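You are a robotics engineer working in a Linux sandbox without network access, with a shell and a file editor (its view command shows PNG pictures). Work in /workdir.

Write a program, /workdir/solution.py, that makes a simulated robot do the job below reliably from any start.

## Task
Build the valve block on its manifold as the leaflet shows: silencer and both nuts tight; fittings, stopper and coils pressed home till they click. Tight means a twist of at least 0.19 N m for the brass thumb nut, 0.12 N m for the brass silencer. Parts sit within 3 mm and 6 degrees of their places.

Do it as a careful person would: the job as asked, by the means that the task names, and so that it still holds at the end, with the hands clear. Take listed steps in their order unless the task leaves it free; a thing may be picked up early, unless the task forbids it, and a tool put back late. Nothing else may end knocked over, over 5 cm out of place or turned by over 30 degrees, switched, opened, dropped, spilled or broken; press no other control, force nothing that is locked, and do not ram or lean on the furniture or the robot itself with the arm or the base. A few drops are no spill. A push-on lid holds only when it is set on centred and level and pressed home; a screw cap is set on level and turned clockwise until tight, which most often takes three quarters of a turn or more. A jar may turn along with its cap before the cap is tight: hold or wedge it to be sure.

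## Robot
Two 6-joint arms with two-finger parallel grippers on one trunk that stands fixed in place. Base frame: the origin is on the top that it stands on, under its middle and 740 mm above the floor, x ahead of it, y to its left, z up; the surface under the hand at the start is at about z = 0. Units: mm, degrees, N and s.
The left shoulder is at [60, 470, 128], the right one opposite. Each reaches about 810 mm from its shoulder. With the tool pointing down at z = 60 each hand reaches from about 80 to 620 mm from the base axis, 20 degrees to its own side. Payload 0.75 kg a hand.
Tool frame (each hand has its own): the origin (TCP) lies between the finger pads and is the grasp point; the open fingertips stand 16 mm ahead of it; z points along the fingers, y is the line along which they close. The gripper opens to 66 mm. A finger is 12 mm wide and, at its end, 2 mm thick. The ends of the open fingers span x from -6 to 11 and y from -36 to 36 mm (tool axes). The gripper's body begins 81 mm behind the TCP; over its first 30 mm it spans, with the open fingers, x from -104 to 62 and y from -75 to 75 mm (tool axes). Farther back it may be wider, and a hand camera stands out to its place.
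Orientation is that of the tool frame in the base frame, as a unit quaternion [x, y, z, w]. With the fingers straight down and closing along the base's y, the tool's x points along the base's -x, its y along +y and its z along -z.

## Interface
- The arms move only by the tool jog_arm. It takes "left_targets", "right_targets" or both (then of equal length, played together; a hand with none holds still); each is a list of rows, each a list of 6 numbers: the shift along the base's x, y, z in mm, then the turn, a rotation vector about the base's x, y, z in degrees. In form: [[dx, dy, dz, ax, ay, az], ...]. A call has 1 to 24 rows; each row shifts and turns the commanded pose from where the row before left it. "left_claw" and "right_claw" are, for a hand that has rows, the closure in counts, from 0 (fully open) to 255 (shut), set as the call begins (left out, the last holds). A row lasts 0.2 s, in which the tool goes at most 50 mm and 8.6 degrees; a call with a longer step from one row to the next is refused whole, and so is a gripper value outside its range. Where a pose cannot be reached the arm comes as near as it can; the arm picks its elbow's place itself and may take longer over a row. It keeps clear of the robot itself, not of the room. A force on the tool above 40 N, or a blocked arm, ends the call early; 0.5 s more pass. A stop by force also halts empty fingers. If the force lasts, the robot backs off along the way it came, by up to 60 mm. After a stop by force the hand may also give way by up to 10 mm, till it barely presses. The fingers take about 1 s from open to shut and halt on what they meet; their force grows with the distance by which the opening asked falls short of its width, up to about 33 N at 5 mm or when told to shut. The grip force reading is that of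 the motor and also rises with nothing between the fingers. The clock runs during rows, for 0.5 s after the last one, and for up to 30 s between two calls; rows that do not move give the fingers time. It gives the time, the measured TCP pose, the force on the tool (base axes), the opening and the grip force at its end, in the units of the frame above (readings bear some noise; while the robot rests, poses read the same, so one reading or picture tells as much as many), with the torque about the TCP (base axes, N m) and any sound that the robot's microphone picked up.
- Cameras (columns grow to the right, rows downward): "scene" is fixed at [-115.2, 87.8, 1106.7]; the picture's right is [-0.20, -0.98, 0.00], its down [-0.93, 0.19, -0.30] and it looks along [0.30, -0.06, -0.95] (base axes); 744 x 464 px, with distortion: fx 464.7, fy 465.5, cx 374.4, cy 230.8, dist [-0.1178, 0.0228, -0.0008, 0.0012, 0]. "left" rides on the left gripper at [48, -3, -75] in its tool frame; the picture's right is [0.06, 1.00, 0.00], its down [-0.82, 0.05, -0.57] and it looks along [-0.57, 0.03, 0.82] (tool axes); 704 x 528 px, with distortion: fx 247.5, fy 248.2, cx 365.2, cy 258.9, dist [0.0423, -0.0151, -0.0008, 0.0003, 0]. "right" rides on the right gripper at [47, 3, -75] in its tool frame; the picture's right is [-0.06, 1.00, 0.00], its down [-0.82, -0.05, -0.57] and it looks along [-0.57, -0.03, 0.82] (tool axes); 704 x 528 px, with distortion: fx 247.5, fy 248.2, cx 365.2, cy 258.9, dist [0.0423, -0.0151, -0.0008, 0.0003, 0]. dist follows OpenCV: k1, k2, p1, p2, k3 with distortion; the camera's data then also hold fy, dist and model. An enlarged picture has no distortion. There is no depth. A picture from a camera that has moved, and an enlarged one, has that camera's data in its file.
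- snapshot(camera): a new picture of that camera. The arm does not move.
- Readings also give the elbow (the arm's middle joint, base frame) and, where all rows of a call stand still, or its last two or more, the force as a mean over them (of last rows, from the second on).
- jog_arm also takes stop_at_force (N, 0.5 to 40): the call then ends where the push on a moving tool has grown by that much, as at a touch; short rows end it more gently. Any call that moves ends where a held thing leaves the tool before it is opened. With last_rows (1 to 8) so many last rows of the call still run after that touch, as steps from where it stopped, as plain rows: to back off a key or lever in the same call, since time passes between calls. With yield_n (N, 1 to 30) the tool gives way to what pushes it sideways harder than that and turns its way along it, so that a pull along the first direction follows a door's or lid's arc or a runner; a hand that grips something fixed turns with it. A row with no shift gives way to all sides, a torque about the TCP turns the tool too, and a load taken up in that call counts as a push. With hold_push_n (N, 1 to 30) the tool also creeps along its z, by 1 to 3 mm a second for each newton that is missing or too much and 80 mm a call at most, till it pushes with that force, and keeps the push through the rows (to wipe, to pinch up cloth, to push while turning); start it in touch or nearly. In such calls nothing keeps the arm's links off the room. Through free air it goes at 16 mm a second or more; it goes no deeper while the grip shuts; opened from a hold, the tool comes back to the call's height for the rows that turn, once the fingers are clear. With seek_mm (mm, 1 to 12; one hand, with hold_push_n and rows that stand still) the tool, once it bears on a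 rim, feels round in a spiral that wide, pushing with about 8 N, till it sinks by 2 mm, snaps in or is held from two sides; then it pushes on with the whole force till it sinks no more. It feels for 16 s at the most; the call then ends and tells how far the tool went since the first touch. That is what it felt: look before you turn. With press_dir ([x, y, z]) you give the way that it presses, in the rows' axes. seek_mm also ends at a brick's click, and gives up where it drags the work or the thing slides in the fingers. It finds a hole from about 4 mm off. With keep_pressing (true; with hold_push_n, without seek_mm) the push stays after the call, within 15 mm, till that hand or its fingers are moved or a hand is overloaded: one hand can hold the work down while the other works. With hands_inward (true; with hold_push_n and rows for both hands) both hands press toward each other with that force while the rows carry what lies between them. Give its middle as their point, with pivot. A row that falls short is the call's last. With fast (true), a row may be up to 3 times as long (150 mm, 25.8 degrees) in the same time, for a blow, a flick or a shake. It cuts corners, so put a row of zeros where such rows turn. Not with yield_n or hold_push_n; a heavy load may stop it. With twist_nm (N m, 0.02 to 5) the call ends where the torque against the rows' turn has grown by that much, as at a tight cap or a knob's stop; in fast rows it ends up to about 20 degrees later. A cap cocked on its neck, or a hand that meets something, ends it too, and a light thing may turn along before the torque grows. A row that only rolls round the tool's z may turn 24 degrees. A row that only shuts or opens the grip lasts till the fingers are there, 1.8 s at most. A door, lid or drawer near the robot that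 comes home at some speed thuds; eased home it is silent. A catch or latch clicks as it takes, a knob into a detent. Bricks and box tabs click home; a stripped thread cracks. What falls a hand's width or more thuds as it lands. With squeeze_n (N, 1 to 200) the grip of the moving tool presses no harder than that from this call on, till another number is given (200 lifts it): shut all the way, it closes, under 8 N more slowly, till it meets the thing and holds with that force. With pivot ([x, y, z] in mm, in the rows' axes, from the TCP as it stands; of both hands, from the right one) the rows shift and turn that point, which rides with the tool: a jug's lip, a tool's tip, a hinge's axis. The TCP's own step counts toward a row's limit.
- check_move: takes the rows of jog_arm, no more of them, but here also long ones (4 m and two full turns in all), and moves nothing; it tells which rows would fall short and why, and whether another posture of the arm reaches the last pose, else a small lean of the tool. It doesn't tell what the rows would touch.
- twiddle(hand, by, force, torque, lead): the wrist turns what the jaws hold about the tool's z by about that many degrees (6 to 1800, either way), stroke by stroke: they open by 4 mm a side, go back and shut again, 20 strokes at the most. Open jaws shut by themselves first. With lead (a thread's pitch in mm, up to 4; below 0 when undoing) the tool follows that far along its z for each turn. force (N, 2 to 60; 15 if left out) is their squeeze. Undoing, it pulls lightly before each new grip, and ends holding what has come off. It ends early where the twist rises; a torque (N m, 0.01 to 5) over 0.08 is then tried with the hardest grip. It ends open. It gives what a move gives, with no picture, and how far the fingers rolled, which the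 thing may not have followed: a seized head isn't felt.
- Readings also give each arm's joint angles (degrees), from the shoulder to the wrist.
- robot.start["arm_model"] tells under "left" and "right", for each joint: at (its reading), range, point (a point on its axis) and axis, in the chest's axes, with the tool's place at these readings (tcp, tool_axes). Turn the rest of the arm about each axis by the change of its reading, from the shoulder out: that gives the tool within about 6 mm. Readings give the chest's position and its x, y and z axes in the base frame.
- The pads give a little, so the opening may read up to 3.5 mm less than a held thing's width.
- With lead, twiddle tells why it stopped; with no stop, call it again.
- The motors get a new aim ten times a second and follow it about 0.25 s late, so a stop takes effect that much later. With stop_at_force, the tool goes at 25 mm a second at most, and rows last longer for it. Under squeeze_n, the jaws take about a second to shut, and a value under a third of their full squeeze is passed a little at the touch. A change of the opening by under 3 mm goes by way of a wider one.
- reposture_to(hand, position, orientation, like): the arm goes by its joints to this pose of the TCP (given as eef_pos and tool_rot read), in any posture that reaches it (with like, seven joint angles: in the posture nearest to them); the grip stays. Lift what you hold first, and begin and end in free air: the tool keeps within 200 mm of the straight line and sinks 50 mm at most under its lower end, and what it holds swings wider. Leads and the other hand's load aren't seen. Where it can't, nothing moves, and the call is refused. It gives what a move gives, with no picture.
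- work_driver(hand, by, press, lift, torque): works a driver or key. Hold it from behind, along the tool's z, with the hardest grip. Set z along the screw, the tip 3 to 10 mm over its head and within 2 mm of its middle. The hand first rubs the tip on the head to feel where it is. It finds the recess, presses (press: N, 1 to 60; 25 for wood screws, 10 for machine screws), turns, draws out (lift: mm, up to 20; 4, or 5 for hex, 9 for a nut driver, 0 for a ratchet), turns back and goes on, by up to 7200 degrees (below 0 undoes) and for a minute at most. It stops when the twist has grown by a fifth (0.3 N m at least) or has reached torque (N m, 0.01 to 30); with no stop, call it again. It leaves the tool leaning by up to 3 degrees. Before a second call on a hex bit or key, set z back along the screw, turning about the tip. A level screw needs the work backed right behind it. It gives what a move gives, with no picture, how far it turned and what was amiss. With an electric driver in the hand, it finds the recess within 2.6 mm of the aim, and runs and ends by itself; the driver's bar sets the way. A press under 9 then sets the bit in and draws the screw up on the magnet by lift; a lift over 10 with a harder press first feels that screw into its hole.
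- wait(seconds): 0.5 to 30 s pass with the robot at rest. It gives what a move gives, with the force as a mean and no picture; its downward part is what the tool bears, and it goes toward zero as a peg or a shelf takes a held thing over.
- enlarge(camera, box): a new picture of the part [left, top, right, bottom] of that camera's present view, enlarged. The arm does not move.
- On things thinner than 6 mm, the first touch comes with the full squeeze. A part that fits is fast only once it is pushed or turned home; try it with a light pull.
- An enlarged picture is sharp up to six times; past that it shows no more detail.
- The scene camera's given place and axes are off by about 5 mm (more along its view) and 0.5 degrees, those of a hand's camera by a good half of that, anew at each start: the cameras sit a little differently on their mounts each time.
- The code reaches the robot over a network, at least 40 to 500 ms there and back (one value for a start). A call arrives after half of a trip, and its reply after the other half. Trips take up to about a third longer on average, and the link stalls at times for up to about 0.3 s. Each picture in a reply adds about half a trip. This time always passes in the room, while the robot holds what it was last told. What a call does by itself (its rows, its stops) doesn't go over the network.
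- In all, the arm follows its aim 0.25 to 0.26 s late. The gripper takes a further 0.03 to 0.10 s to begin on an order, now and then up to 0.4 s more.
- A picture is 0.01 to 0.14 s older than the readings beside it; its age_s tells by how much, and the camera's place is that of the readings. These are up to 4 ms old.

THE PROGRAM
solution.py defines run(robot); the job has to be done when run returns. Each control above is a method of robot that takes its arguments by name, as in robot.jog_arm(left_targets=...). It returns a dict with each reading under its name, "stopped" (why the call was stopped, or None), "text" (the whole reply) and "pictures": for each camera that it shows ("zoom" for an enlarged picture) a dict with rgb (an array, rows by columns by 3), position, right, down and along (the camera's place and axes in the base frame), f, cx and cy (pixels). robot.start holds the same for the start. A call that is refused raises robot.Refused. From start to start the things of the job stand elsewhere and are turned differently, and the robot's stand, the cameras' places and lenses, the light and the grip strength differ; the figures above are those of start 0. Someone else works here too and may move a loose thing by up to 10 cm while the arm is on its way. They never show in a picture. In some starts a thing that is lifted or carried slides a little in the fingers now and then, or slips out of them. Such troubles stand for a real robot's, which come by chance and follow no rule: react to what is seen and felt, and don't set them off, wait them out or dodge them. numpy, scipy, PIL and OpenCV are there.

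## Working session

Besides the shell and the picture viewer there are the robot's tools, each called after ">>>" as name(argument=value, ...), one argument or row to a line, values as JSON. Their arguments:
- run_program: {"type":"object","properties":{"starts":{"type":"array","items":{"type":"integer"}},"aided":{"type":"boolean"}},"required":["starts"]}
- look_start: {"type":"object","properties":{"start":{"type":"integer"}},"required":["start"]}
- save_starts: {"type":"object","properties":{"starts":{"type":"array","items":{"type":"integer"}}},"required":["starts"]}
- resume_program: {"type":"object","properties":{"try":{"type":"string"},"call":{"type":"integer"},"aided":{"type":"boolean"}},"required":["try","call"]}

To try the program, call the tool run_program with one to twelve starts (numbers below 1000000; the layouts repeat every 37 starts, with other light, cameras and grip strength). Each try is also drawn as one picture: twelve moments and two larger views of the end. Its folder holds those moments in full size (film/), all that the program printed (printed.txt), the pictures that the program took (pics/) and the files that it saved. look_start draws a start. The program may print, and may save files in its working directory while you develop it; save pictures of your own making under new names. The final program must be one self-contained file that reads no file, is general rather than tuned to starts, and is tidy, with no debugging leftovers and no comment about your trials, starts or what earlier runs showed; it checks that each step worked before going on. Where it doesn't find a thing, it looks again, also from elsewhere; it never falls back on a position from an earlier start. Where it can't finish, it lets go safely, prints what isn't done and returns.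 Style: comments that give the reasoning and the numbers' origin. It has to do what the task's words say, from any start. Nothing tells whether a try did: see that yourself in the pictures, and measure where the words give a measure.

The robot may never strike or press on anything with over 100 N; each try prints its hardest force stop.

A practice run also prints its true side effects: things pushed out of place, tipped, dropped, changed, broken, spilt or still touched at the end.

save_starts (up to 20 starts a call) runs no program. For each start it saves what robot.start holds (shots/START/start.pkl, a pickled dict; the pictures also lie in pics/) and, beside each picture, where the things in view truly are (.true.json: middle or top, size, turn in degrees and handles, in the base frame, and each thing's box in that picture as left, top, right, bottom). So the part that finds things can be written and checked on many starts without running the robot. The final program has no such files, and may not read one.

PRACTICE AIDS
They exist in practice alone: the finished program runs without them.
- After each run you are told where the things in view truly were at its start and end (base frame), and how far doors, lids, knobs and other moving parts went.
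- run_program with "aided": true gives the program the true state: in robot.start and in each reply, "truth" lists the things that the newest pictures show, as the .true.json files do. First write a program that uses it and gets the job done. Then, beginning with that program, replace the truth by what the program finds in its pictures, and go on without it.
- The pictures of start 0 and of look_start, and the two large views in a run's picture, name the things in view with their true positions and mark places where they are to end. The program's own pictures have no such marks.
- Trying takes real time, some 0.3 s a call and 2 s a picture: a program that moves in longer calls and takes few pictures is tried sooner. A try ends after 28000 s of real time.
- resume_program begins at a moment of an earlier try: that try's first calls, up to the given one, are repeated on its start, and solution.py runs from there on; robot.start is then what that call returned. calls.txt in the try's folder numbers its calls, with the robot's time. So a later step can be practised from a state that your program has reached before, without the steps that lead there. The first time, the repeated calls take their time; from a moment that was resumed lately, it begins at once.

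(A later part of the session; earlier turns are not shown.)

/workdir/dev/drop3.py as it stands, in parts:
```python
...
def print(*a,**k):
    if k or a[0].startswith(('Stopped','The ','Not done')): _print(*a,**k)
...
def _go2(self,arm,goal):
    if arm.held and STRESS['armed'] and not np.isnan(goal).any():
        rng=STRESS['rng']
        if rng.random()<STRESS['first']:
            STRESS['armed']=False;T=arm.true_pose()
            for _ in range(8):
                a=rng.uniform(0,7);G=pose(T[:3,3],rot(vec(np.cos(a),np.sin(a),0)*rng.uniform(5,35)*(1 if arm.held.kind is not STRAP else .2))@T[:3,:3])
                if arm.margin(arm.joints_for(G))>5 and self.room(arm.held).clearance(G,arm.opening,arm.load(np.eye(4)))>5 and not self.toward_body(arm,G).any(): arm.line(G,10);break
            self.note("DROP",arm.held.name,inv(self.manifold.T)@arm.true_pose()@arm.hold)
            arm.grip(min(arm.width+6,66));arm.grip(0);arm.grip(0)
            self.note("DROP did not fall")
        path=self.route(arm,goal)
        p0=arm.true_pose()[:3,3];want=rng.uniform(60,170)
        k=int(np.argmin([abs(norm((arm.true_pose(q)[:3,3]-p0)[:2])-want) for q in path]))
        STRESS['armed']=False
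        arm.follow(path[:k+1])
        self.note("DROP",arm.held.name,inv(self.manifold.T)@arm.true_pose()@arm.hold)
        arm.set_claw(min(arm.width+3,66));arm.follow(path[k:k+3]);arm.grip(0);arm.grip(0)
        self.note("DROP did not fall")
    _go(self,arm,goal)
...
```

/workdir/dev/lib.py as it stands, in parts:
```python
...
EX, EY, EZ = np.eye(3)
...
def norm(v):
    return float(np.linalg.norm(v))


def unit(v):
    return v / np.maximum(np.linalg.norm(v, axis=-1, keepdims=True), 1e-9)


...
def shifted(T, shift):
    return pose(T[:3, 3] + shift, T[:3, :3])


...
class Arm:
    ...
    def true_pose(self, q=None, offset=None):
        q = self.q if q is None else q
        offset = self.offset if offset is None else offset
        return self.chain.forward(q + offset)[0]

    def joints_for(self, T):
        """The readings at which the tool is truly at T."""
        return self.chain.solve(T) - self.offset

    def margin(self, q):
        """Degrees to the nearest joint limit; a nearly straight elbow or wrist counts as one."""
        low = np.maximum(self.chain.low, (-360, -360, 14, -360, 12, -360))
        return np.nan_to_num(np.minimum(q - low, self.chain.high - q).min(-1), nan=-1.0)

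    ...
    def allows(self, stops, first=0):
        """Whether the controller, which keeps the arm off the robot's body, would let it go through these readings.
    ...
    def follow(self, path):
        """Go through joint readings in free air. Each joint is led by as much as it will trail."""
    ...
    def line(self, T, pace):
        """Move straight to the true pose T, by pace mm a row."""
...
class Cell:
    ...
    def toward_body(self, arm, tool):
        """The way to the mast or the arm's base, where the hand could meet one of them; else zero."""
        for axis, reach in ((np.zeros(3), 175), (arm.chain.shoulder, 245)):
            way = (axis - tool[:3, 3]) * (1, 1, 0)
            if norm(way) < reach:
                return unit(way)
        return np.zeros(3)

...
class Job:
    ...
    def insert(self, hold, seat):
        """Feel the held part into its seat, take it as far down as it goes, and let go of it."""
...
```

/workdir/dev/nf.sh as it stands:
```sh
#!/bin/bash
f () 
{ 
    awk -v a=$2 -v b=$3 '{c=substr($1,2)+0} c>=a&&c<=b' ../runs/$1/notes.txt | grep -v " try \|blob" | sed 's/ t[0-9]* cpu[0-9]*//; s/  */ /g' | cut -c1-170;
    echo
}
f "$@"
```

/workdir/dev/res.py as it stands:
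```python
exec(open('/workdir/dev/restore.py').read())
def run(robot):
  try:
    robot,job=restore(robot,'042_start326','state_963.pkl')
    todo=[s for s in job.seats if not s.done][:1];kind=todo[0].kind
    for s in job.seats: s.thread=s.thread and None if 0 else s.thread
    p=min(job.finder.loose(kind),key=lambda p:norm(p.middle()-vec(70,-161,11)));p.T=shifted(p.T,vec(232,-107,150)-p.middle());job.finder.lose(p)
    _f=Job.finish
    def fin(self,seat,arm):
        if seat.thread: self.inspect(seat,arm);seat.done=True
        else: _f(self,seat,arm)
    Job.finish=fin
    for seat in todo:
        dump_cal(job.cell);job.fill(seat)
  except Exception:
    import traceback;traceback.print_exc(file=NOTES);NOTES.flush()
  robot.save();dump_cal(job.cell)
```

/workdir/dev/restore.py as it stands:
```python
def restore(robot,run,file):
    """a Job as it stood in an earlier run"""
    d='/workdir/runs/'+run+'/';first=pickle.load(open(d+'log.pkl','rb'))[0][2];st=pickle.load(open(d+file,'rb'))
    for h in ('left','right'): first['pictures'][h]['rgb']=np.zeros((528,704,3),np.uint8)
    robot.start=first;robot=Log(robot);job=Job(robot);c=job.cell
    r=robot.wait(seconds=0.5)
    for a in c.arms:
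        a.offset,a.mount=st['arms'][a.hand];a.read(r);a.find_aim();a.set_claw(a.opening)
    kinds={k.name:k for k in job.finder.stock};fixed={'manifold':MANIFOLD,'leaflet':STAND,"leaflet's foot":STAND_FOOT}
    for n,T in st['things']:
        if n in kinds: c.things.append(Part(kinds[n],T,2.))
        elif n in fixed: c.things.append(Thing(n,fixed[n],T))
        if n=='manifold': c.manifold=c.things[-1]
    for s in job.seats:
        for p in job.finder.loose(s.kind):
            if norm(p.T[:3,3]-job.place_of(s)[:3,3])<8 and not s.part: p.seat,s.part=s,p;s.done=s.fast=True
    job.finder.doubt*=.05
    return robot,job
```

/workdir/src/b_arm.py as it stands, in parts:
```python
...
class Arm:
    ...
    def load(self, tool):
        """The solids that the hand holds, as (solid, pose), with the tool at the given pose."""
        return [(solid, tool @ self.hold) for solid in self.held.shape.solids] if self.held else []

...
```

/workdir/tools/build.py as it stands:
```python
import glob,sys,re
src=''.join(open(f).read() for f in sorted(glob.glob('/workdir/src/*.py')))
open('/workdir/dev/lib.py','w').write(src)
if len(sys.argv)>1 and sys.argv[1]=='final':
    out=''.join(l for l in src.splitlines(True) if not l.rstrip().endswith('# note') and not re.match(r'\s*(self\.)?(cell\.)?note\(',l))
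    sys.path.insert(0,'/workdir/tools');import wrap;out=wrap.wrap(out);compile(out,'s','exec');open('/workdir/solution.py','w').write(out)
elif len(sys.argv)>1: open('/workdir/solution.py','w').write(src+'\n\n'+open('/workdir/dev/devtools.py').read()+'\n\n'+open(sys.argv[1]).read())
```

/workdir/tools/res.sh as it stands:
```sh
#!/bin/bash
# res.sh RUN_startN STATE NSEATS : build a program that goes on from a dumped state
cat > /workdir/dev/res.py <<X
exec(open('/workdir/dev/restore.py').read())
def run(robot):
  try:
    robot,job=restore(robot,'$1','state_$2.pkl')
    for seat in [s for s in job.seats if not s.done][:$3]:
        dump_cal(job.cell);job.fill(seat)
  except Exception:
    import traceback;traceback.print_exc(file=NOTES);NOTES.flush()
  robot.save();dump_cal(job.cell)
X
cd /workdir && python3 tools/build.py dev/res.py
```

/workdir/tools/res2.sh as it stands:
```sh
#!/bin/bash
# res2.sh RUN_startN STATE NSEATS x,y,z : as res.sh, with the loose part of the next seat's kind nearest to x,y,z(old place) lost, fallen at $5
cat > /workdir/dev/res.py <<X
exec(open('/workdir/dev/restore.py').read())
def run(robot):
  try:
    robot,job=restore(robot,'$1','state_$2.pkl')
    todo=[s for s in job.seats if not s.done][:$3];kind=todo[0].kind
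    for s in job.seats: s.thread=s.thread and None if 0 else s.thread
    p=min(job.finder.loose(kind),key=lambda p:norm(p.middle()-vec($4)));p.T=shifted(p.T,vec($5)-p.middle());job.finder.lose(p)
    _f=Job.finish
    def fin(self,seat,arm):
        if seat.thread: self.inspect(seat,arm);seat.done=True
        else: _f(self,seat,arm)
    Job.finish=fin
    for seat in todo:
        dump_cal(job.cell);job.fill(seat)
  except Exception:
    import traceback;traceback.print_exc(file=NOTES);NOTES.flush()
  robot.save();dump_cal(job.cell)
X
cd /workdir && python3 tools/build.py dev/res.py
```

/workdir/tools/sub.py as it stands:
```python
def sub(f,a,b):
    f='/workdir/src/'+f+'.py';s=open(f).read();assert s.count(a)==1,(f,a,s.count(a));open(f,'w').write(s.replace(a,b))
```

```bash
cd /workdir/dev && ./nf.sh 044_start326 0 200 | grep -v "sight\|centred" | cut -c1-190; grep -v "^c" ../runs/044_start326/notes.txt | tail -30; cat ../src/e_cell.py
```

```text
c25 study coil 4 0.83 1.25 0.24 350 @(182.7 -202.3 26.3 h-89 t98)
c62 study coil 4 1.49 1.25 0.62 328 @(28.7 -46.6 11.1 h-52 t90)
c72 == coil 3 coil @(28.7 -46.6 11.1 h-52 t90) right lean 40.00 w 22 cost 49.45 @(140.0 -120.0 0.0 h-165 t0)
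c78 pinpoint coil 0.85 0.24 @(42.9 -62.9 11.5 h129 t89) [-1.58 -0. 0.01 0. -0. -0.03]
c78 TROUBLE the coil does not lie as it seemed to
c89 == coil 3 coil @(42.9 -62.9 11.5 h129 t89) right lean 130.00 w 22 cost 104.30 @(121.0 -186.3 10.9 h150 t90)
c93 pinpoint coil 0.78 0.32 @(43.3 -63.3 11.4 h129 t90) [-0.58 0.03 -0.18 -0. 0.16 0.12]
c96 gripped coil [-0.77 1.53 -0.4 ] 20.90 20.80
c98 TROUBLE the right arm was stopped: the pose is out of its reach
c100 TROUBLE again the right arm was stopped: the pose is out of its reach
c102 TROUBLE again the right arm was stopped: the pose is out of its reach
c104 TROUBLE again the right arm was stopped: the pose is out of its reach
Traceback (most recent call last):
 File "solution.py", line 2771, in fill
 arm = None if seat.part else self.fetch(seat)
 ~~~~~~~~~~^^^^^^
 File "solution.py", line 2736, in fetch
 self.pick(move.part, move.take)
 ~~~~~~~~~^^^^^^^^^^^^^^^^^^^^^^
 File "solution.py", line 2451, in pick
 arm.rise(HOVER)
 ~~~~~~~~^^^^^^^
 File "solution.py", line 387, in rise
 return self.line(shifted(self.true_pose(), EZ * lift), 12)
 ~~~~~~~~~^^^^^^^^^^^^^^^^^^^^^^^^^^^^^^^^^^^^^^^^^^
 File "solution.py", line 381, in line
 raise Trouble("the %s arm was stopped: %s" % (self.hand, self.why))
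<run_path>.Trouble: the right arm was stopped: the pose is out of its reach

During handling of the above exception, another exception occurred:

Traceback (most recent call last):
 File "solution.py", line 2846, in run
 dump_cal(job.cell);job.fill(seat)
 ~~~~~~~~^^^^^^
 File "solution.py", line 2780, in fill
 self.recover(trouble)
 ~~~~~~~~~~~~^^^^^^^^^
 File "solution.py", line 2765, in recover
 raise trouble
 File "solution.py", line 2755, in recover
 arm.rise(30)
 ~~~~~~~~^^^^
 File "solution.py", line 387, in rise
 return self.line(shifted(self.true_pose(), EZ * lift), 12)
 ~~~~~~~~~^^^^^^^^^^^^^^^^^^^^^^^^^^^^^^^^^^^^^^^^^^
 File "solution.py", line 381, in line
 raise Trouble("the %s arm was stopped: %s" % (self.hand, self.why))
<run_path>.Trouble: the right arm was stopped: the pose is out of its reach

  File "solution.py", line 2451, in pick
    arm.rise(HOVER)
    ~~~~~~~~^^^^^^^
  File "solution.py", line 387, in rise
    return self.line(shifted(self.true_pose(), EZ * lift), 12)
           ~~~~~~~~~^^^^^^^^^^^^^^^^^^^^^^^^^^^^^^^^^^^^^^^^^^
  File "solution.py", line 381, in line
    raise Trouble("the %s arm was stopped: %s" % (self.hand, self.why))
<run_path>.Trouble: the right arm was stopped: the pose is out of its reach

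During handling of the above exception, another exception occurred:

Traceback (most recent call last):
  File "solution.py", line 2846, in run
    dump_cal(job.cell);job.fill(seat)
                       ~~~~~~~~^^^^^^
  File "solution.py", line 2780, in fill
    self.recover(trouble)
    ~~~~~~~~~~~~^^^^^^^^^
  File "solution.py", line 2765, in recover
    raise trouble
  File "solution.py", line 2755, in recover
    arm.rise(30)
    ~~~~~~~~^^^^
  File "solution.py", line 387, in rise
    return self.line(shifted(self.true_pose(), EZ * lift), 12)
           ~~~~~~~~~^^^^^^^^^^^^^^^^^^^^^^^^^^^^^^^^^^^^^^^^^^
  File "solution.py", line 381, in line
    raise Trouble("the %s arm was stopped: %s" % (self.hand, self.why))
<run_path>.Trouble: the right arm was stopped: the pose is out of its reach


# ----------------------------------------------------------------------------------------------
# The work cell: what stands where, and how a hand gets about and looks
# ----------------------------------------------------------------------------------------------

class Thing:
    def __init__(self, name, shape, T):
        self.name, self.shape, self.T = name, shape, T

    def middle(self):
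        return carry(self.T, self.shape.middle)


class Part(Thing):
    """A loose part, until it has a seat. proof is how well it fitted in one view, up to 2; endless once it was seen from all sides."""

    def __init__(self, kind, T, proof):
        super().__init__(kind.name, kind.shape, T)
        self.kind, self.seat, self.proof = kind, None, proof
        self.error = np.zeros(3)  # by how much the hand that last looked at it in its seat saw it displaced
        self.fitted = None  # its pose in that look, if it could be made out

    def askew(self):
        """Whether it lies on the work or leans on something."""
        ups = (np.array(self.kind.rests)[:, None] @ self.kind.spins)[..., 2, :3]
        return self.shape.bottom(self.T) > DECK - 4 or (ups @ self.T[2, :3]).max() < np.cos(10 * RAD)


def bodies_of(things):
    return [(solid, thing.T) for thing in things for solid in thing.shape.solids]


def lowest_of(bodies):
    return min(carry(T, solid.corners)[:, 2].min() for solid, T in bodies)


class Room:
    """The things to keep clear of, as a cloud of points on their skins; only those over the height above."""

    def __init__(self, things, above):
        self.clouds = [carry(thing.T, thing.shape.skin) for thing in things]
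        self.clouds = [cloud[cloud[:, 2] > above] for cloud in self.clouds]
        self.clouds = [cloud for cloud in self.clouds if len(cloud)]
        self.low, self.high = (np.array([end(cloud, 0) for cloud in self.clouds]) for end in (np.min, np.max))

    def clearance(self, T, opening, load=(), cap=30.0, floor=0.0):
        """The least gap, up to cap, round a hand at T and its load of (solid, pose in the tool).

        Fingers and load are measured against a table of the height floor.
        """
        low = fingers_at(T, opening) + [(solid, T @ place) for solid, place in load]
        high = [(box, T) for box in HAND_BODY]
        gap = min(cap, lowest_of(low) - floor, lowest_of(high))
        for solid, at in low + high:
            corners = carry(at, solid.corners)
            low, high = corners.min(0) - max(gap, 0), corners.max(0) + max(gap, 0)
            for k in np.flatnonzero(((self.high > low) & (self.low < high)).all(1)):
                points = self.clouds[k]
                for axis in (2, 1, 0):
                    points = points[(points[:, axis] > low[axis]) & (points[:, axis] < high[axis])]
                gap = solid.distance(carry(inv(at), points)).min(initial=gap)
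        return gap


class Cell:
    def __init__(self, robot):
        self.robot = robot
        self.arms = [Arm(robot, hand) for hand in ("left", "right")]
        self.things = [Thing("mast", MAST, MAST_POSE), Thing("mast's foot", MAST_FOOT, np.eye(4))]
        self.things += [Thing("arm base", ARM_BASE, pose((*arm.chain.shoulder[:2], 0))) for arm in self.arms]
        self.manifold = None
        self.sightings = []

    def room(self, part, T=None):
        """The room round a part. Given its pose, what it stands on is left out: fingertips may come close to that."""
        above = -1.0 if T is None else part.shape.bottom(T) + 2
        return Room([thing for thing in self.things if thing is not part], above)

    # Getting about

    def raised(self, arm, q, lift, pull):
        """q with the wrist so much higher and nearer to the shoulder, and the tool turned alike."""
        T, points, _ = arm.chain.forward(q)
        wrist = points[4] - arm.chain.shoulder
        height = wrist[2] + lift
        longest = arm.chain.upper + arm.chain.fore - 8
        radius = min(max(norm(wrist[:2]) - pull, min(norm(wrist[:2]), 260)), np.sqrt(max(longest ** 2 - height ** 2, 1)))
        found = arm.chain.solve(shifted(T, np.r_[unit(wrist[:2]) * radius, height] - wrist))
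        return found if arm.margin(found) > 0 else q

    def toward_body(self, arm, tool):
        """The way to the mast or the arm's base, where the hand could meet one of them; else zero."""
        for axis, reach in ((np.zeros(3), 175), (arm.chain.shoulder, 245)):
            way = (axis - tool[:3, 3]) * (1, 1, 0)
            if norm(way) < reach:
                return unit(way)
        return np.zeros(3)

    def backed(self, arm, q, by):
        """q with the hand so much farther from the robot's body, if it is near that."""
        tool = arm.true_pose(q)
        found = arm.joints_for(shifted(tool, (EZ / 4 - self.toward_body(arm, tool)) * by))
        return found if self.toward_body(arm, tool).any() and arm.margin(found) > 0 else q

    def route(self, arm, goal):
        """A path to the joint readings goal: the lowest of a few that keeps clear of everything."""
        room, load = self.room(arm.held), arm.load(np.eye(4))

        def gap(q):  # a part that has been moved may stand anywhere, and the tallest is 46 mm high
            return room.clearance(arm.true_pose(q), arm.opening, load, floor=35.0)

        ends = [(arm.true_pose(q)[:3, 3], gap(q)) for q in (arm.q, goal)]

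        def spare(q):  # the gap asked for grows with the distance from a tight start or goal
            here = arm.true_pose(q)[:3, 3]
            return gap(q) - min(25, *[min(0.8 * end, end) - 1 + 0.15 * norm(here - point) for point, end in ends])

        def near_body(path):
            return any(self.toward_body(arm, arm.true_pose(q)).any() for q in path)

        best, detours = (-10, None), ((0, 0), (40, 0), (80, 0), (0, 60), (50, 80), (130, 40), (100, 160), (160, 260))
        for (lift, pull), back in itertools.product(detours, (0, 80) if near_body([arm.q, goal]) else (0,)):
            first, last = self.backed(arm, arm.q, back), self.backed(arm, goal, back)
            stops = [arm.q, first, self.raised(arm, first, lift, pull), self.raised(arm, last, lift, pull), last, goal]
            stops = [arm.q] + [b for a, b in zip(stops, stops[1:-1]) if b is not a and b is not goal] + [goal]
            path = [q for a, b in zip(stops, stops[1:]) for q in arm.sweep(a, b, 20)]
            worst = min(map(spare, path))
            if worst > best[0] and near_body(path) and not arm.allows(stops[1:]):
                worst = min(worst, 0) - 6
            if worst > best[0]:
                best = (worst, stops)
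            if worst >= 0:
                break
        if not best[1]:
            raise Trouble("no free way was found for the %s hand" % arm.hand)
        return [q for a, b in zip(best[1], best[1][1:]) for q in arm.sweep(a, b)]

    def other(self, arm):
        return self.arms[arm is self.arms[0]]

    def in_the_way(self, arm):
        """Whether the other hand is near the middle of the table."""
        return self.other(arm).true_pose()[1, 3] * arm.side > -330

    def travel(self, arm, goal):
        if self.in_the_way(arm):
            self.park(self.other(arm))
        self.go(arm, goal)

    def go(self, arm, goal):
        if np.isnan(goal).any():
            raise Trouble("the %s arm is too short" % arm.hand)
        for _ in range(2):
            if arm.follow(self.route(arm, goal)):
                return
        raise Trouble("the %s arm was stopped on its way: %s" % (arm.hand, arm.why))

    def park(self, arm):
        self.go(arm, arm.joints_for(pose(arm.chain.shoulder * (1, 1, 0) + (260, 0, 230), DOWN)))

    # Looking

    def lens(self, arm, q, opening):
        """A view with no picture: what the hand's camera would take in at the readings q."""
        view = View(self.robot.start["pictures"][arm.hand], arm.true_pose(q) @ arm.mount)
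        view.blockers = fingers_at(arm.true_pose(q), opening)
        return view

    def note(self, *values):  # note
        pass  # note
  # note
    def look(self, arm, points=None, zoom=6.0):
        """A picture from the hand's camera; given points, the part of it that holds them."""
        box = None
        if points is not None:
            lens = self.lens(arm, arm.q, arm.opening)
            pixels = np.clip(lens.project(points), 0, lens.size)
            size = lens.size * np.clip((np.ptp(pixels, axis=0) / lens.size).max(), 1 / zoom, 1)
            corner = np.clip((pixels.min(0) + pixels.max(0) - size) / 2, 0, lens.size - size)
            if size[0] < 0.8 * lens.size[0]:
                box = [int(v) for v in np.r_[corner, corner + size]]
        if box:
            picture = self.robot.enlarge(camera=arm.hand, box=box)["pictures"]["zoom"]
        else:
            picture = self.robot.snapshot(camera=arm.hand)["pictures"][arm.hand]
        arm.read_camera(picture)
        view = View(picture, arm.true_pose() @ arm.mount)
        view.blockers = fingers_at(arm.true_pose(), arm.opening)
        return view

    def viewpoint(self, arm, target, distance, roll=0.0, lean=0.0, side=0.0):
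        """Joint readings that show target just over the fingertips, or None.

        The hand is rolled from its arm's plane, and leans outward and sideways by about as much as
        asked: more outward where the arm is too short.
        """
        room, load = self.room(arm.held), arm.load(np.eye(4))
        outward = rot(EZ * heading(target - arm.chain.shoulder))
        sight = unit(vec(-0.15, 0, 1))
        for more, far in sorted(itertools.product((0, -10, 10, 20, 30, 40, 50), (0, 40, 80, 140)), key=lambda c: abs(c[0]) * 3 + c[1]):
            R = outward @ rot((side, -min(lean + more, 55), 0)) @ rot(EZ * roll) @ DOWN
            T = pose(target - R @ (sight * (distance + far) + arm.mount[:3, 3]), R)
            q = arm.joints_for(T)
            if arm.margin(q) > 5 and room.clearance(T, arm.opening, load) >= 28:
                return q
        return None

    # Calibration

    def find_manifold(self, arm):
        """Look for the manifold from high up, from one place after another."""
        first = [self.manifold.middle()] if self.manifold else []
        places = ((300, 0), (300, 130), (220, -100), (400, -100), (180, 100), (420, 120))  # over the table's middle
        for target in first + [vec(x, y * arm.side, DECK) for x, y in places]:
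            goal = self.viewpoint(arm, target, 380, roll=-heading(target - arm.chain.shoulder))
            if goal is not None:
                self.travel(arm, goal)
                fit = find_manifold(self.look(arm))
                if fit.support > 0.7 and fit.count > 200:
                    return fit
        raise Trouble("the manifold was not found")

    def calibrate(self):
        """Find the joints' offsets, the cameras' mounts, the manifold and the leaflet."""
        wall = Thing("the room behind the manifold", Shape([Box((140, 300), (-300, 300), (-DECK, 300))], spacing=15.0), None)
        overviews = []
        for arm in self.arms:
            fit = self.find_manifold(arm)
            overviews.append((arm, arm.q, fit.view))
            if not self.manifold:
                self.manifold = Thing("manifold", MANIFOLD, pose((*fit.T[:2, 3], DECK), rot(EZ * heading(fit.T[:3, 0]))))
                self.things += [self.manifold, wall]
            self.add_sighting(arm, fit)
            # Distance, roll, lean and side lean vary as widely as the job's own poses will.
            for distance, roll, lean, side in ((270, -10, 0, 0), (240, 100, 0, 0), (240, 50, 10, 22), (230, 0, 40, 0),
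                                               (380, -30, 45, 0), (250, -70, 10, -20), (230, 40, -10, 0)):
                wall.T = self.manifold.T
                goal = self.viewpoint(arm, carry(wall.T, (-15, 35 * arm.side, 0)), distance, roll * arm.side, lean, side * arm.side)
                if goal is not None:
                    self.travel(arm, goal)
                    self.sight_manifold(arm, self.look(arm, carry(wall.T, MANIFOLD_FACE.corners * 1.25)), 7.0)
            if sum(seen[0] is arm for seen in self.sightings) < 4:
                raise Trouble("the %s camera saw the manifold too seldom to be trusted" % arm.hand)
        self.find_leaflet(overviews, wall)

    def sight_manifold(self, arm, view, play):
        M = self.manifold.T
        fit = Fit(view, MANIFOLD_FACE, M, (play, play, play, 2, 2, 2), [(s, M) for s in MANIFOLD_PINS.solids],
                  facing(view, M, vec(-15, 0, 0)), 2.0)
        if fit.support > 0.65 and fit.count > 120:
            self.add_sighting(arm, fit)

    def find_leaflet(self, overviews, wall):
        """Put the leaflet's stand in the place of the wall that stood in for it, if it is found."""
        M = shifted(self.manifold.T, -EZ * DECK)
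        for further in [None] + [(arm, y) for y in (0, 150, -150) for arm in self.arms]:
            if further:
                arm, y = further
                goal = self.viewpoint(arm, carry(M, (100, y, 0)), 400, 40 * arm.side, 20)
                if goal is None:
                    continue
                self.travel(arm, goal)
                view = self.look(arm)
                overviews = [(arm, arm.q, view)]
            for arm, q, view in overviews:
                view.T, view.blockers = arm.true_pose(q) @ arm.mount, fingers_at(arm.true_pose(q), OPEN)
            views, foot = [view for _, _, view in overviews], inv(LEAFLET_LEAN)
            fits = [Fit(view, LEAFLET, M @ pose((x, y, 0)) @ LEAFLET_LEAN, (12, 12, 1, 0.2, 0.4, 3.5), pivot=foot)
                    for view in views for x in (170, 205, 240) for y in range(-105, 106, 30)]
            # The lines printed on it can pass for its rim in one view, but the paper must end at the rim.
            fit = max(fits, key=lambda fit: fit.support + np.mean([paper_ends(view, fit.T) for view in views]))
            self.note("leaflet", fit.support, fit.count, [round(paper_ends(view, fit.T), 2) for view in views], fit.T)
            if fit.support > 0.75 and fit.count > 70:
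                self.things.remove(wall)
                self.things += [Thing("leaflet", STAND, fit.T), Thing("leaflet's foot", STAND_FOOT, fit.T @ inv(LEAFLET_LEAN))]
                return

    def add_sighting(self, arm, fit):
        """Add a view of the manifold, and fit everything to all views so far."""
        spread = np.linalg.inv(fit.sharpness + 1e-6 * np.eye(6)) + np.diag(vec(0.2, 0.2, 0.3, 0.06, 0.06, 0.05) ** 2)
        weight = np.linalg.inv(np.linalg.cholesky(spread))
        self.sightings.append((arm, arm.q, inv(fit.view.T) @ fit.T @ fit.pivot, fit.pivot, weight))
        # Per arm: six offsets, and the mount's error as the task gives it; then the manifold's place.
        doubt = np.r_[np.tile(vec(2, 2, 2, 2.5, 2.5, 2.5, 3, 3, 3, 0.3, 0.3, 0.3), 2), 50, 50, 0.3, 10]

        def misfit(x):
            M = self.manifold.T @ pose(x[24:27], rot(EZ * x[27]))
            M[2, 3] = DECK + x[26]
            rows = []
            for who, q, seen, pivot, root in self.sightings:
                own = x[12 * self.arms.index(who):]
                camera = who.true_pose(q, own[:6]) @ altered(who.given_mount, own[6:12])
                miss = root @ change_between(camera @ seen, M @ pivot)
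                rows.append(miss / (1 + miss @ miss / 40) ** 0.25)  # a bad view counts for less
            return np.r_[np.ravel(rows), x / doubt]

        known = [np.r_[a.offset, change_between(a.given_mount, a.mount)] for a in self.arms]
        guess = np.r_[np.ravel(known), np.zeros(4)]
        x = least_squares(misfit, guess, x_scale=doubt, method="lm", ftol=1e-3).x
        for who, own in zip(self.arms, x[:24].reshape(2, 12)):
            who.offset, who.mount = own[:6], altered(who.given_mount, own[6:])
        self.manifold.T = self.manifold.T @ pose((x[24], x[25], 0), rot(EZ * x[27]))
```

```bash
cd /workdir/dev && cat ../src/b_arm.py | sed -n 95,262p; python3 - <<'E'
import pickle
L=pickle.load(open('/workdir/runs/044_start326/log.pkl','rb'))
for i in range(88,105):
    n,k,r=L[i]
    if n in('jog_arm','check_move'):
        import numpy as np
        print(i,n,len(k.get('right_targets',[])),np.sum(k.get('right_targets'),0).round(1),r.get('right_eef_pos'),r.get('stopped'),'|',r['text'][:230].replace('\n',' ') if n=='check_move' or r.get('stopped') else '')
E
```

```text
        self.reply = robot.start
        self.opening = OPEN
        self.claw = 0
        self.why = ""  # the reason for the last stop
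        self.sounds = ""
        self.held, self.hold, self.width = None, None, None  # the part in the fingers, its pose in the tool, its width

    # What the readings say

    def true_pose(self, q=None, offset=None):
        q = self.q if q is None else q
        offset = self.offset if offset is None else offset
        return self.chain.forward(q + offset)[0]

    def joints_for(self, T):
        """The readings at which the tool is truly at T."""
        return self.chain.solve(T) - self.offset

    def margin(self, q):
        """Degrees to the nearest joint limit; a nearly straight elbow or wrist counts as one."""
        low = np.maximum(self.chain.low, (-360, -360, 14, -360, 12, -360))
        return np.nan_to_num(np.minimum(q - low, self.chain.high - q).min(-1), nan=-1.0)

    def read(self, reply):
        """Blend joint angles and tool pose, each rounded in its own way, into one reading."""
        self.reply = reply
        q = self.chain.from_readings(reply[self.hand + "_joint angles"])
        told = pose(reply[self.hand + "_eef_pos"], quat_matrix(reply[self.hand + "_tool_rot"]))
        weight = 1 / vec(0.06, 0.06, 0.06, 0.04, 0.04, 0.04)
        A = np.vstack([self.chain.jacobian(q) * weight[:, None], np.eye(6) / 0.03])
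        b = np.r_[step_between(self.chain.forward(q)[0], told) * weight, np.zeros(6)]
        self.q = q + np.linalg.lstsq(A, b, rcond=None)[0]
        self.opening = reply[self.hand + "_opening"]
        self.sounds += reply.get("heard", "")
        self.force = np.array(reply[self.hand + "_wrist_force"])
        self.torque = np.array(reply[self.hand + "_ft_torque"])

    def read_camera(self, picture):
        """A picture tells where the arm has crept to since the last reading."""
        self.q = self.chain.solve(camera_pose(picture) @ inv(self.given_mount))

    def load(self, tool):
        """The solids that the hand holds, as (solid, pose), with the tool at the given pose."""
        return [(solid, tool @ self.hold) for solid in self.held.shape.solids] if self.held else []

    def bodies(self):
        """The upper arm, the forearm and the hand, as (solid, pose)."""
        T, points, _ = self.chain.forward(self.q + self.offset)
        links = [(LINK, pose(a, swing(EZ, b - a))) for a, b in (points[1:3], points[2:5:2])]
        return links + fingers_at(T, self.opening) + [(box, T) for box in HAND_BODY]

    def find_aim(self):
        """After a call that moved the aim by itself, get it back from the motors' torques."""
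        _, points, axes = self.chain.forward(self.q)
        torques = np.r_[np.cross(axes, points[4] - points)[:3] @ self.force / 1000, axes[3:] @ self.torque]
        self.aim, self.unsure = self.q - self.chain.droop(self.q) - SOFTNESS * torques, 6.0

    def correct_aim(self, errors, slid):
        """Joints that slid a good way end where they were led, give or take 0.35 degrees; the rest is the aim's error.

        The controller adds up steps of the tool, so that error is a pose and not a set of joint angles.
        """
        doubt = np.linalg.inv(self.chain.jacobian(self.aim)) * self.unsure * vec(1, 1, 1, 0.1, 0.1, 0.1)
        share = np.linalg.solve(doubt[slid].T @ doubt[slid] + 0.35 ** 2 * np.eye(6), doubt[slid].T @ np.clip(errors[slid], -1.5, 1.5))
        self.aim, self.unsure = self.aim + doubt @ share, max(1.0, 0.8 * self.unsure)

    # Motion

    def rest_aim(self, q):
        """The aim under which the joints bear no friction at q, and so do not creep."""
        return q - self.chain.droop(q)

    def push_aim(self, q, force, point=None):
        """The extra aim that makes the tool exert this force at a point, and no torque there."""
        return SOFTNESS * (self.chain.jacobian(q, point)[:3].T @ force) / RAD / 1000

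    def play(self, rows):
        """One call of jog_arm; tells whether it ran to its end."""
        self.read(self.robot.jog_arm(**{self.hand + "_targets": [[round(float(v), 3) for v in row] for row in rows],
                                        self.hand + "_claw": self.claw}))
        done = not self.reply["stopped"] and "out of reach" not in self.reply["text"]
        if not done:
            self.why = self.reply["stopped"] or "the pose is out of its reach"
            self.read(self.robot.wait(seconds=1.0))  # time for emptied fingers to shut
            self.find_aim()
        if self.held and self.opening < 4:
            raise Dropped("the %s slipped out of the fingers" % self.held.name)
        return done

    def send(self, aims):
        """Play joint aims, one a row; steps too long for one row are split."""
        rows = []
        for aim in aims:
            whole = step_between(self.chain.forward(self.aim)[0], self.chain.forward(aim)[0])
            count = int(max(norm(whole[:3]) / 44, norm(whole[3:]) / 7.8)) + 1  # limits: 50 mm, 8.6 deg
            stops = [self.chain.forward(self.aim + (aim - self.aim) * k / count)[0] for k in range(count + 1)]
            rows += [step_between(a, b) for a, b in zip(stops, stops[1:])]
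            self.aim = aim
        return all(self.play(part) for part in np.array_split(np.array(rows), -(-len(rows) // 24)))

    def roll(self, steps):
        """Turn the last joint alone, by these steps of 24 degrees at most. Gives the twist that it then exerts."""
        axis = self.chain.forward(self.aim)[0][:3, 2]
        self.aim = self.aim + vec(0, 0, 0, 0, 0, sum(steps))
        if not self.play([np.r_[0, 0, 0, axis * step] for step in [*steps, 0]]):
            raise Trouble("the %s wrist was stopped: %s" % (self.hand, self.why))
        return -self.torque @ axis

    def allows(self, stops, first=0):
        """Whether the controller, which keeps the arm off the robot's body, would let it go through these readings.

        Only the way from the stop of the index first on is judged.
        """
        aims, count = [self.aim, *map(self.rest_aim, stops)], 24 // len(stops)
        path = [self.aim] + [q for a, b in zip(aims, aims[1:]) for q in np.linspace(a, b, count + 1)[1:]]
        tools = [self.chain.forward(q)[0] for q in path]
        rows = [step_between(a, b).round(3).tolist() for a, b in zip(tools, tools[1:])]
        text = self.robot.check_move(**{self.hand + "_targets": rows})["text"]
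        return all(int(row) <= first * count for row in re.findall(r"\d+", text.split("(")[0]))

    def follow(self, path):
        """Go through joint readings in free air. Each joint is led by as much as it will trail."""
        aims, before, lead = [], self.q, np.zeros(6)
        for q in path:
            lead = np.where(abs(q - before) > 0.02, np.sign(q - before), lead)
            aims.append(self.rest_aim(q) + STICK * lead)
            before = q
        start, goal = self.q, path[-1]
        done = self.send(aims + [aims[-1], self.rest_aim(goal)])
        if done:
            self.correct_aim(self.q - goal, (abs(goal - start) > 1.0) & (abs(self.q - start) > 1.0))
        return done

    def sweep(self, start, goal, pace=40.0):
        """Joint readings from start to goal, pace mm (or 7 degrees) apart."""
        whole = step_between(self.true_pose(start), self.true_pose(goal))
        count = int(np.ceil(max(norm(whole[:3]) / pace, norm(whole[3:]) / 7, abs(goal - start).max() / 10)))
        return [start + (goal - start) * (k + 1) / count for k in range(count)] or [goal]

    def line(self, T, pace):
        """Move straight to the true pose T, by pace mm a row."""
        start = self.true_pose()
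        whole = step_between(start, T)
        count = int(max(norm(whole[:3]) / pace, norm(whole[3:]) / 7)) + 1
        path = [self.joints_for(pose(start[:3, 3] + whole[:3] * k / count, rot(whole[3:] * k / count) @ start[:3, :3]))
                for k in range(1, count + 1)]
        if np.isnan(path).any():
            raise Trouble("a straight move leaves the %s arm's reach" % self.hand)
        if not self.follow(path):
            raise Trouble("the %s arm was stopped: %s" % (self.hand, self.why))

    def rise(self, height):
        """Go straight up by so much, or as far as the arm reaches."""
        for lift in np.arange(height, 4, -5.0):
            if self.margin(self.joints_for(shifted(self.true_pose(), EZ * lift))) > -0.99:
                return self.line(shifted(self.true_pose(), EZ * lift), 12)

    def set_claw(self, opening):
        self.claw = int(round(np.clip(255 * (1 - opening / OPEN), 0, 255)))

    def grip(self, opening):
        self.set_claw(opening)
        self.send([self.aim])


def camera_pose(picture):
    axes = np.transpose([picture["right"], picture["down"], picture["along"]])
    return pose(picture["position"], rot(turn_of(axes)))
88 check_move 20 [  -4.4    7.5  -91.   -87.6   85.6 -133.9] None None | every row is in reach
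89 check_move 20 [  -7.    11.7  -93.9  -87.5   85.4 -134. ] None None | every row is in reach
90 check_move 20 [ -2.7   6.2 -43.2  -7.7  -5.2  -0.6] None None | every row is in reach
91 jog_arm 8 [ -2.7   6.2 -43.2  -7.7  -5.3  -0.6] [42.2, -60.5, 70.3] None | 
94 jog_arm 5 [ -1.    1.1 -31.8   0.4  -0.   -0.2] [38.0, -58.7, 40.3] None | 
95 jog_arm 6 [  1.2   1.5 -12.9   0.3   0.   -0.1] [38.3, -58.2, 28.0] None | 
96 jog_arm 1 [0. 0. 0. 0. 0. 0.] [38.1, -58.2, 28.0] None | 
97 jog_arm 6 [-2.5 -4.1 43.9 -0.8 -0.2  0.9] [38.0, -58.5, 28.0] None | 
99 jog_arm 5 [-0.7 -4.1 27.2 -0.8 -0.1  0.3] [38.0, -58.6, 28.0] None | 
101 jog_arm 5 [-0.5 -3.1 27.8 -0.7 -0.1  0.2] [38.1, -58.5, 28.1] None | 
103 jog_arm 5 [-0.4 -3.1 27.1 -0.8 -0.2  0.3] [38.2, -58.2, 28.3] None | 
```

```bash
cd /workdir/dev && python3 - <<'E'
import pickle
L=pickle.load(open('/workdir/runs/044_start326/log.pkl','rb'))
for i in (95,96,97,99):
    n,k,r=L[i]
    print(i,k['right_targets'],[l for l in r['text'].split('\n') if not l.startswith(('left','chest'))])
E
grep -n "toward_body\|\.rise(" ../src/*.py | cut -c1-170
```

```text
95 [[1.513, -2.646, -8.97, -0.725, -0.032, -0.302], [0.445, 0.297, -3.266, 0.056, 0.026, -0.032], [0.45, 0.298, -3.267, 0.056, 0.025, -0.033], [0.455, 0.298, -3.269, 0.056, 0.024, -0.034], [0.0, 0.0, 0.0, 0.0, 0.0, 0.0], [-1.659, 3.239, 5.877, 0.814, -0.021, 0.279]] ['time: 1658.4', 'right_eef_pos: [38.3, -58.2, 28.0]', 'right_tool_rot: [0.837, -0.405, -0.325, -0.172]', 'right_wrist_force: [-0.3, -4.2, 3.4]', 'right_ft_torque: [-0.04, 0.04, 0.08]', 'right_opening: 38.5', 'right_grip_force: 0.4', 'right_joint angles: [78.9, 12.1, 0.0, 129.5, 79.9, 30.7, -118.8]', 'right_elbow: [82.4, -349.6, 407.9]', "right joints allow a turn about the tool's z of: [10.0, -10.0]"]
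96 [[0.0, 0.0, 0.0, 0.0, 0.0, 0.0]] ['time: 1659.6', 'right_eef_pos: [38.1, -58.2, 28.0]', 'right_tool_rot: [0.837, -0.404, -0.325, -0.173]', 'right_wrist_force: [-0.8, -4.3, 0.3]', 'right_mean force: [-0.69, -3.86, 0.12]', 'right_ft_torque: [0.07, -0.13, -0.06]', 'right_opening: 20.9', 'right_grip_force: 20.8', 'right_joint angles: [78.9, 12.1, 0.0, 129.5, 79.7, 30.7, -118.8]', 'right_elbow: [82.4, -349.6, 407.9]', "right joints allow a turn about the tool's z of: [10.0, -10.0]"]
97 [[-1.806, 1.262, 16.947, 0.56, -0.111, 0.617], [-0.191, -0.998, 10.963, -0.201, -0.032, 0.103], [-0.141, -0.964, 10.974, -0.189, -0.044, 0.092], [-0.101, -0.925, 10.99, -0.175, -0.052, 0.082], [0.0, 0.0, 0.0, 0.0, 0.0, 0.0], [-0.259, -2.489, -6.004, -0.767, 0.057, 0.004]] ['time: 1660.5', 'right_eef_pos: [38.0, -58.5, 28.0]', 'right_tool_rot: [0.838, -0.404, -0.325, -0.171]', 'right_wrist_force: [-1.0, -2.7, -0.7]', 'right_ft_torque: [0.04, -0.12, -0.06]', 'right_opening: 20.9', 'right_grip_force: 20.6', 'right_joint angles: [78.9, 12.1, 0.0, 129.4, 79.4, 30.8, -118.4]', 'right_elbow: [82.4, -349.6, 407.9]', "right hand out of reach, approached as far as the arm can: row 1 (row 1: the arm would meet the robot's body; short by 15.0 mm and 1.0 degrees)", "right joints allow a turn about the tool's z of: [0.0, 0.0]"]
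99 [[-0.14, 0.415, 13.693, 0.306, -0.127, 0.1], [-0.173, -0.888, 9.748, -0.179, -0.028, 0.092], [-0.133, -0.861, 9.755, -0.169, -0.037, 0.083], [0.0, 0.0, 0.0, 0.0, 0.0, 0.0], [-0.261, -2.73, -5.975, -0.779, 0.046, -0.002]] ['time: 1663.0', 'right_eef_pos: [38.0, -58.6, 28.0]', 'right_tool_rot: [0.838, -0.404, -0.324, -0.17]', 'right_wrist_force: [-1.3, -2.0, -2.0]', 'right_ft_torque: [0.08, -0.09, -0.04]', 'right_opening: 20.9', 'right_grip_force: 21.3', 'right_joint angles: [78.9, 12.1, 0.0, 129.4, 79.1, 30.8, -118.1]', 'right_elbow: [82.4, -349.6, 407.9]', "right hand out of reach, approached as far as the arm can: row 1 (row 1: the arm would meet the robot's body; short by 13.0 mm and 0.0 degrees)", "right joints allow a turn about the tool's z of: [0.0, 0.0]"]
../src/e_cell.py:92:    def toward_body(self, arm, tool):
../src/e_cell.py:103:        found = arm.joints_for(shifted(tool, (EZ / 4 - self.toward_body(arm, tool)) * by))
../src/e_cell.py:104:        return found if self.toward_body(arm, tool).any() and arm.margin(found) > 0 else q
../src/e_cell.py:120:            return any(self.toward_body(arm, arm.true_pose(q)).any() for q in path)
../src/g_plan.py:153:        cell, toward = self.cell, self.cell.toward_body(arm, tool)
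../src/i_job.py:125:        arm.rise(HOVER)
../src/i_job.py:155:        arm.rise(HOVER)
../src/i_job.py:175:        arm.rise(HOVER)
../src/i_job.py:197:                arm.rise(HOVER)
../src/i_job.py:239:            arm.rise(seat.entry + 25 - probe.miss()[2])
../src/i_job.py:337:        arm.rise(HOVER)
../src/i_job.py:375:        arm.rise(HOVER)
../src/i_job.py:429:                    arm.rise(30)
../src/i_job.py:433:                    arm.rise(HOVER)
```

```bash
cd /workdir && python3 - <<'E'
import sys;sys.path.insert(0,'/workdir/tools')
from sub import sub
sub('e_cell','''    def toward_body(self, arm, tool):
        """The way to the mast or the arm's base, where the hand could meet one of them; else zero."""
        for axis, reach in ((np.zeros(3), 175), (arm.chain.shoulder, 245)):
            way = (axis - tool[:3, 3]) * (1, 1, 0)
            if norm(way) < reach:
                return unit(way)
        return np.zeros(3)

''','')
sub('e_cell','''(EZ / 4 - self.toward_body(arm, tool))''','''(EZ / 4 - arm.toward_body(tool))''')
sub('e_cell','''found if self.toward_body(arm, tool).any()''','''found if arm.toward_body(tool).any()''')
sub('e_cell','''self.toward_body(arm, arm.true_pose(q))''','''arm.toward_body(arm.true_pose(q))''')
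sub('g_plan','''self.cell.toward_body(arm, tool)''','''arm.toward_body(tool)''')
sub('b_arm','''    def find_aim(self):''','''    def toward_body(self, tool):
        """The way to the mast or the arm's base, where a hand at this pose could meet one of them; else zero."""
        for axis, reach in ((np.zeros(3), 175), (self.chain.shoulder, 245)):
            way = (axis - tool[:3, 3]) * (1, 1, 0)
            if norm(way) < reach:
                return unit(way)
        return np.zeros(3)

    def find_aim(self):''')
sub('b_arm','''        """Go straight up by so much, or as far as the arm reaches."""
        for lift in np.arange(height, 4, -5.0):
            if self.margin(self.joints_for(shifted(self.true_pose(), EZ * lift))) > -0.99:
                return self.line(shifted(self.true_pose(), EZ * lift), 12)
''','''        """Go straight up by so much, or as far as the arm reaches; first away from the body, if that bars the way."""
        for lift in np.arange(height, 4, -5.0):
            goal = shifted(self.true_pose(), EZ * lift)
            if self.margin(self.joints_for(goal)) > -0.99:
                away = -15 * self.toward_body(goal)
                if away.any() and not self.allows([self.joints_for(goal)]):
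                    self.line(shifted(self.true_pose(), away + 3 * EZ), 5)
                    goal = shifted(goal, away)
                return self.line(goal, 12)
''')
E
sed -i 's/self.toward_body(arm,G)/arm.toward_body(G)/' dev/drop*.py; grep -n "toward_body" dev/*.py | grep -v "^dev/lib.py" | cut -c1-80; tools/res2.sh 042_start326 963 1 70,-161,11 232,-107,150
```

```text
dev/drop.py:30:                if arm.margin(arm.joints_for(G))>5 and self.room(
dev/drop2.py:30:                if arm.margin(arm.joints_for(G))>5 and self.room
dev/drop3.py:30:                if arm.margin(arm.joints_for(G))>5 and self.room
```

>>> resume_program(
  try="042_start326",
  call=976,
  aided=true,
)

```text
start 326: the program ran to its end; ended at 1676 s after 114 calls; force stops 0; side effects: valve coil2 is still touched; picture: runs/045_start326/film.png
truly, at the start (base frame, mm): orange seal plate middle [137.0, 101.0, 4.0], turned -119.0 degrees; orange seal plate middle [355.0, -33.0, 4.0], turned -3.0 degrees; orange seal plate middle [262.0, 166.0, 4.0], turned -52.0 degrees; orange seal plate middle [96.0, 280.0, 4.0], turned -97.0 degrees; blue valve middle [188.0, 202.0, 23.0], turned 110.0 degrees; green valve middle [104.0, 161.0, 23.0], turned -73.0 degrees; yellow valve middle [-6.0, 122.0, 23.0], turned -17.0 degrees; white blanking block middle [529.0, 212.0, 14.0], turned -54.0 degrees; clamping strap middle [359.0, 243.0, 5.0], turned 101.0 degrees; black coil middle [184.0, -65.0, 13.0], turned 71.0 degrees; black coil middle [305.0, -189.0, 13.0], turned 175.0 degrees; black coil middle [68.0, -252.0, 13.0], turned 103.0 degrees; brass thumb nut middle [4.0, -253.0, 9.0], turned 106.0 degrees; brass thumb nut middle [76.0, -324.0, 9.0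], turned 80.0 degrees; blue air fitting middle [408.0, -102.0, 16.0], turned -101.0 degrees; blue air fitting middle [277.0, -386.0, 16.0], turned -84.0 degrees
truly, at the end (base frame, mm): orange seal plate middle [261.0, 43.0, 30.0], turned 91.0 degrees; orange seal plate middle [261.0, 1.0, 30.0], turned -89.0 degrees; orange seal plate middle [261.0, -41.0, 30.0], turned -90.0 degrees; orange seal plate middle [261.0, -83.0, 30.0], turned -89.0 degrees; blue valve middle [261.0, 43.0, 57.0], turned -90.0 degrees; green valve middle [261.0, 1.0, 57.0], turned -90.0 degrees; yellow valve middle [261.0, -41.0, 57.0], turned -90.0 degrees; white blanking block middle [261.0, -83.0, 48.0], turned -90.0 degrees; clamping strap middle [249.0, -19.0, 67.0], turned 90.0 degrees; black coil middle [277.0, 1.0, 75.0], turned 73.0 degrees; black coil middle [277.0, 43.0, 75.0], turned -108.0 degrees; black coil middle [32.0, -53.0, 11.0], turned 38.0 degrees; brass thumb nut middle [249.0, 80.0, 87.0], turned 77.0 degrees; brass thumb nut middle [249.0, -120.0, 87.0], turned 68.0 degrees; blue air fitting middle [213.0, -41.0, 32.0], turned 140.0 degrees; blue air fitting middle [213.0, 43.0, 32.0], turned -25.0 degrees
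Trying the coil 3 again: the coil does not lie as it seemed to.
Trying the coil 3 again: the right arm was stopped: the pose is out of its reach.
```

```bash
cd /workdir/dev && python3 - <<'E'
import pickle,numpy as np
L=pickle.load(open('/workdir/runs/045_start326/log.pkl','rb'))
for i in range(93,len(L)):
    n,k,r=L[i]
    if n in('jog_arm','check_move'):
        print(i,n,np.array(k['right_targets'][0]).round(1),np.sum(k.get('right_targets'),0).round(1),r.get('right_eef_pos'),r.get('right_joint angles'),[l[:170] for l in r['text'].split('\n') if 'reach' in l or 'body' in l])
E
```

```text
93 check_move [ 11.6 -12.5  28.8   0.9   0.7   0.3] [  -6.3   13.1  -93.9 -104.1   71.6 -127. ] None None ["right hand would fall short: row 18, 19, 20 (row 18: the arm would meet the robot's body; short by 10.0 mm and 0.0 degrees; another posture of the arm reaches the last po"]
94 check_move [ 11.6 -12.5  28.8   0.9   0.7   0.3] [  -5.3    6.7  -94.8  -79.7   70.  -132.7] None None ['every row is in reach']
95 check_move [ 11.6 -12.5  28.8   0.9   0.7   0.3] [  -7.9   11.   -97.7  -79.6   69.9 -132.8] None None ["right hand would fall short: row 18, 19 (row 18: the arm would meet the robot's body; short by 4.0 mm and 0.0 degrees; another posture of the arm reaches the last pose)"]
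96 check_move [-0.1 -0.1 -0.4 -0.  -0.   0. ] [ -3.8   5.8 -46.6   2.6 -16.5   1.7] None None ['every row is in reach']
97 jog_arm [-0.2 -0.3 -1.5 -0.2 -0.1  0.1] [ -3.8   5.8 -46.6   2.7 -16.5   1.9] [35.6, -60.5, 68.5] [80.5, 4.5, 0.0, 129.2, 68.2, 29.6, -106.2] []
100 jog_arm [ -3.6  -2.9 -20.2  -0.8  -0.    0.5] [ -1.1   0.3 -27.2   0.2  -0.1  -0.2] [34.8, -60.4, 42.1] [80.8, 8.4, 0.0, 131.0, 79.0, 27.4, -117.7] []
101 jog_arm [  0.8  -3.2 -10.6  -0.9   0.   -0.1] [  2.1   2.5 -15.    0.4  -0.   -0.2] [38.5, -57.6, 28.8] [80.2, 11.0, 0.0, 131.1, 85.0, 27.2, -124.6] []
102 jog_arm [0. 0. 0. 0. 0. 0.] [0. 0. 0. 0. 0. 0.] [39.5, -57.7, 28.7] [80.3, 11.0, 0.0, 131.2, 85.0, 26.8, -124.6] []
103 check_move [-0.2 -0.   1.9 -0.   0.   0.1] [-0.3 -4.6 42.9 -1.1 -0.2  0.3] None None ['every row is in reach']
104 jog_arm [ 0.3  1.2 16.4  0.4 -0.1 -0. ] [-0.3 -4.6 42.9 -1.1 -0.2  0.3] [39.4, -57.8, 28.7] [80.3, 11.0, 0.0, 131.1, 84.9, 26.8, -124.4] ["right hand out of reach, approached as far as the arm can: row 1 (row 1: the arm would meet the robot's body; short by 15.0 mm and 0.0 degrees)"]
106 check_move [-0.1 -0.   1.3 -0.   0.   0. ] [-0.5 -2.4 29.6 -0.5 -0.   0.4] None None ['every row is in reach']
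107 jog_arm [ 0.   2.4 16.4  0.7  0.   0.2] [-0.5 -2.4 29.6 -0.5 -0.   0.4] [39.3, -57.8, 28.7] [80.3, 11.0, 0.0, 131.1, 84.7, 26.8, -124.4] ["right hand out of reach, approached as far as the arm can: row 1 (row 1: the arm would meet the robot's body; short by 15.0 mm and 1.0 degrees)"]
109 check_move [-0.1 -0.   1.3 -0.   0.   0. ] [-0.1 -2.1 29.  -0.6 -0.1  0.4] None None ['every row is in reach']
110 jog_arm [ 0.4  2.7 15.7  0.7 -0.1  0.2] [-0.1 -2.1 29.  -0.6 -0.1  0.4] [39.2, -57.8, 28.8] [80.3, 11.0, 0.0, 131.1, 84.7, 26.8, -124.4] ["right hand out of reach, approached as far as the arm can: row 1 (row 1: the arm would meet the robot's body; short by 16.0 mm and 1.0 degrees)"]
112 check_move [-0.1 -0.   1.3 -0.   0.   0. ] [-0.6 -2.4 29.2 -0.6  0.   0.3] None None ['every row is in reach']
113 jog_arm [-0.1  2.4 16.   0.7  0.1  0.1] [-0.6 -2.4 29.2 -0.6  0.   0.3] [39.1, -57.8, 28.8] [80.3, 11.0, 0.0, 131.1, 84.7, 26.8, -124.4] ["right hand out of reach, approached as far as the arm can: row 1 (row 1: the arm would meet the robot's body; short by 15.0 mm and 1.0 degrees)"]
```

```bash
cd /workdir && python3 - <<'E'
import sys;sys.path.insert(0,'/workdir/tools')
from sub import sub
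sub('b_arm','''    def line(self, T, pace):
        """Move straight to the true pose T, by pace mm a row."""
        start = self.true_pose()''','''    def straight(self, T, pace):
        """Joint readings on the straight way to the true pose T, pace mm apart."""
        start = self.true_pose()''')
sub('b_arm','''reach" % self.hand)
        if not self.follow(path):
''','''reach" % self.hand)
        return path

    def line(self, T, pace):
        if not self.follow(self.straight(T, pace)):
''')
sub('b_arm','''        """Go straight up by so much, or as far as the arm reaches; first away from the body, if that bars the way."""''',
'''        """Go straight up by so much, or as far as the arm reaches. If the robot's body bars that, back away from it."""''')
sub('b_arm','''                if away.any() and not self.allows([self.joints_for(goal)]):
                    self.line(shifted(self.true_pose(), away + 3 * EZ), 5)
                    goal = shifted(goal, away)
                return self.line(goal, 12)
''','''                if not away.any():
                    self.line(goal, 12)
                elif not self.follow(self.straight(goal, 12)):
                    self.line(shifted(self.true_pose(), away + 3 * EZ), 5)
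                    self.line(shifted(goal, away), 12)
                return
''')
E
tools/res2.sh 042_start326 963 1 70,-161,11 232,-107,150
```

```text
(no output)
```

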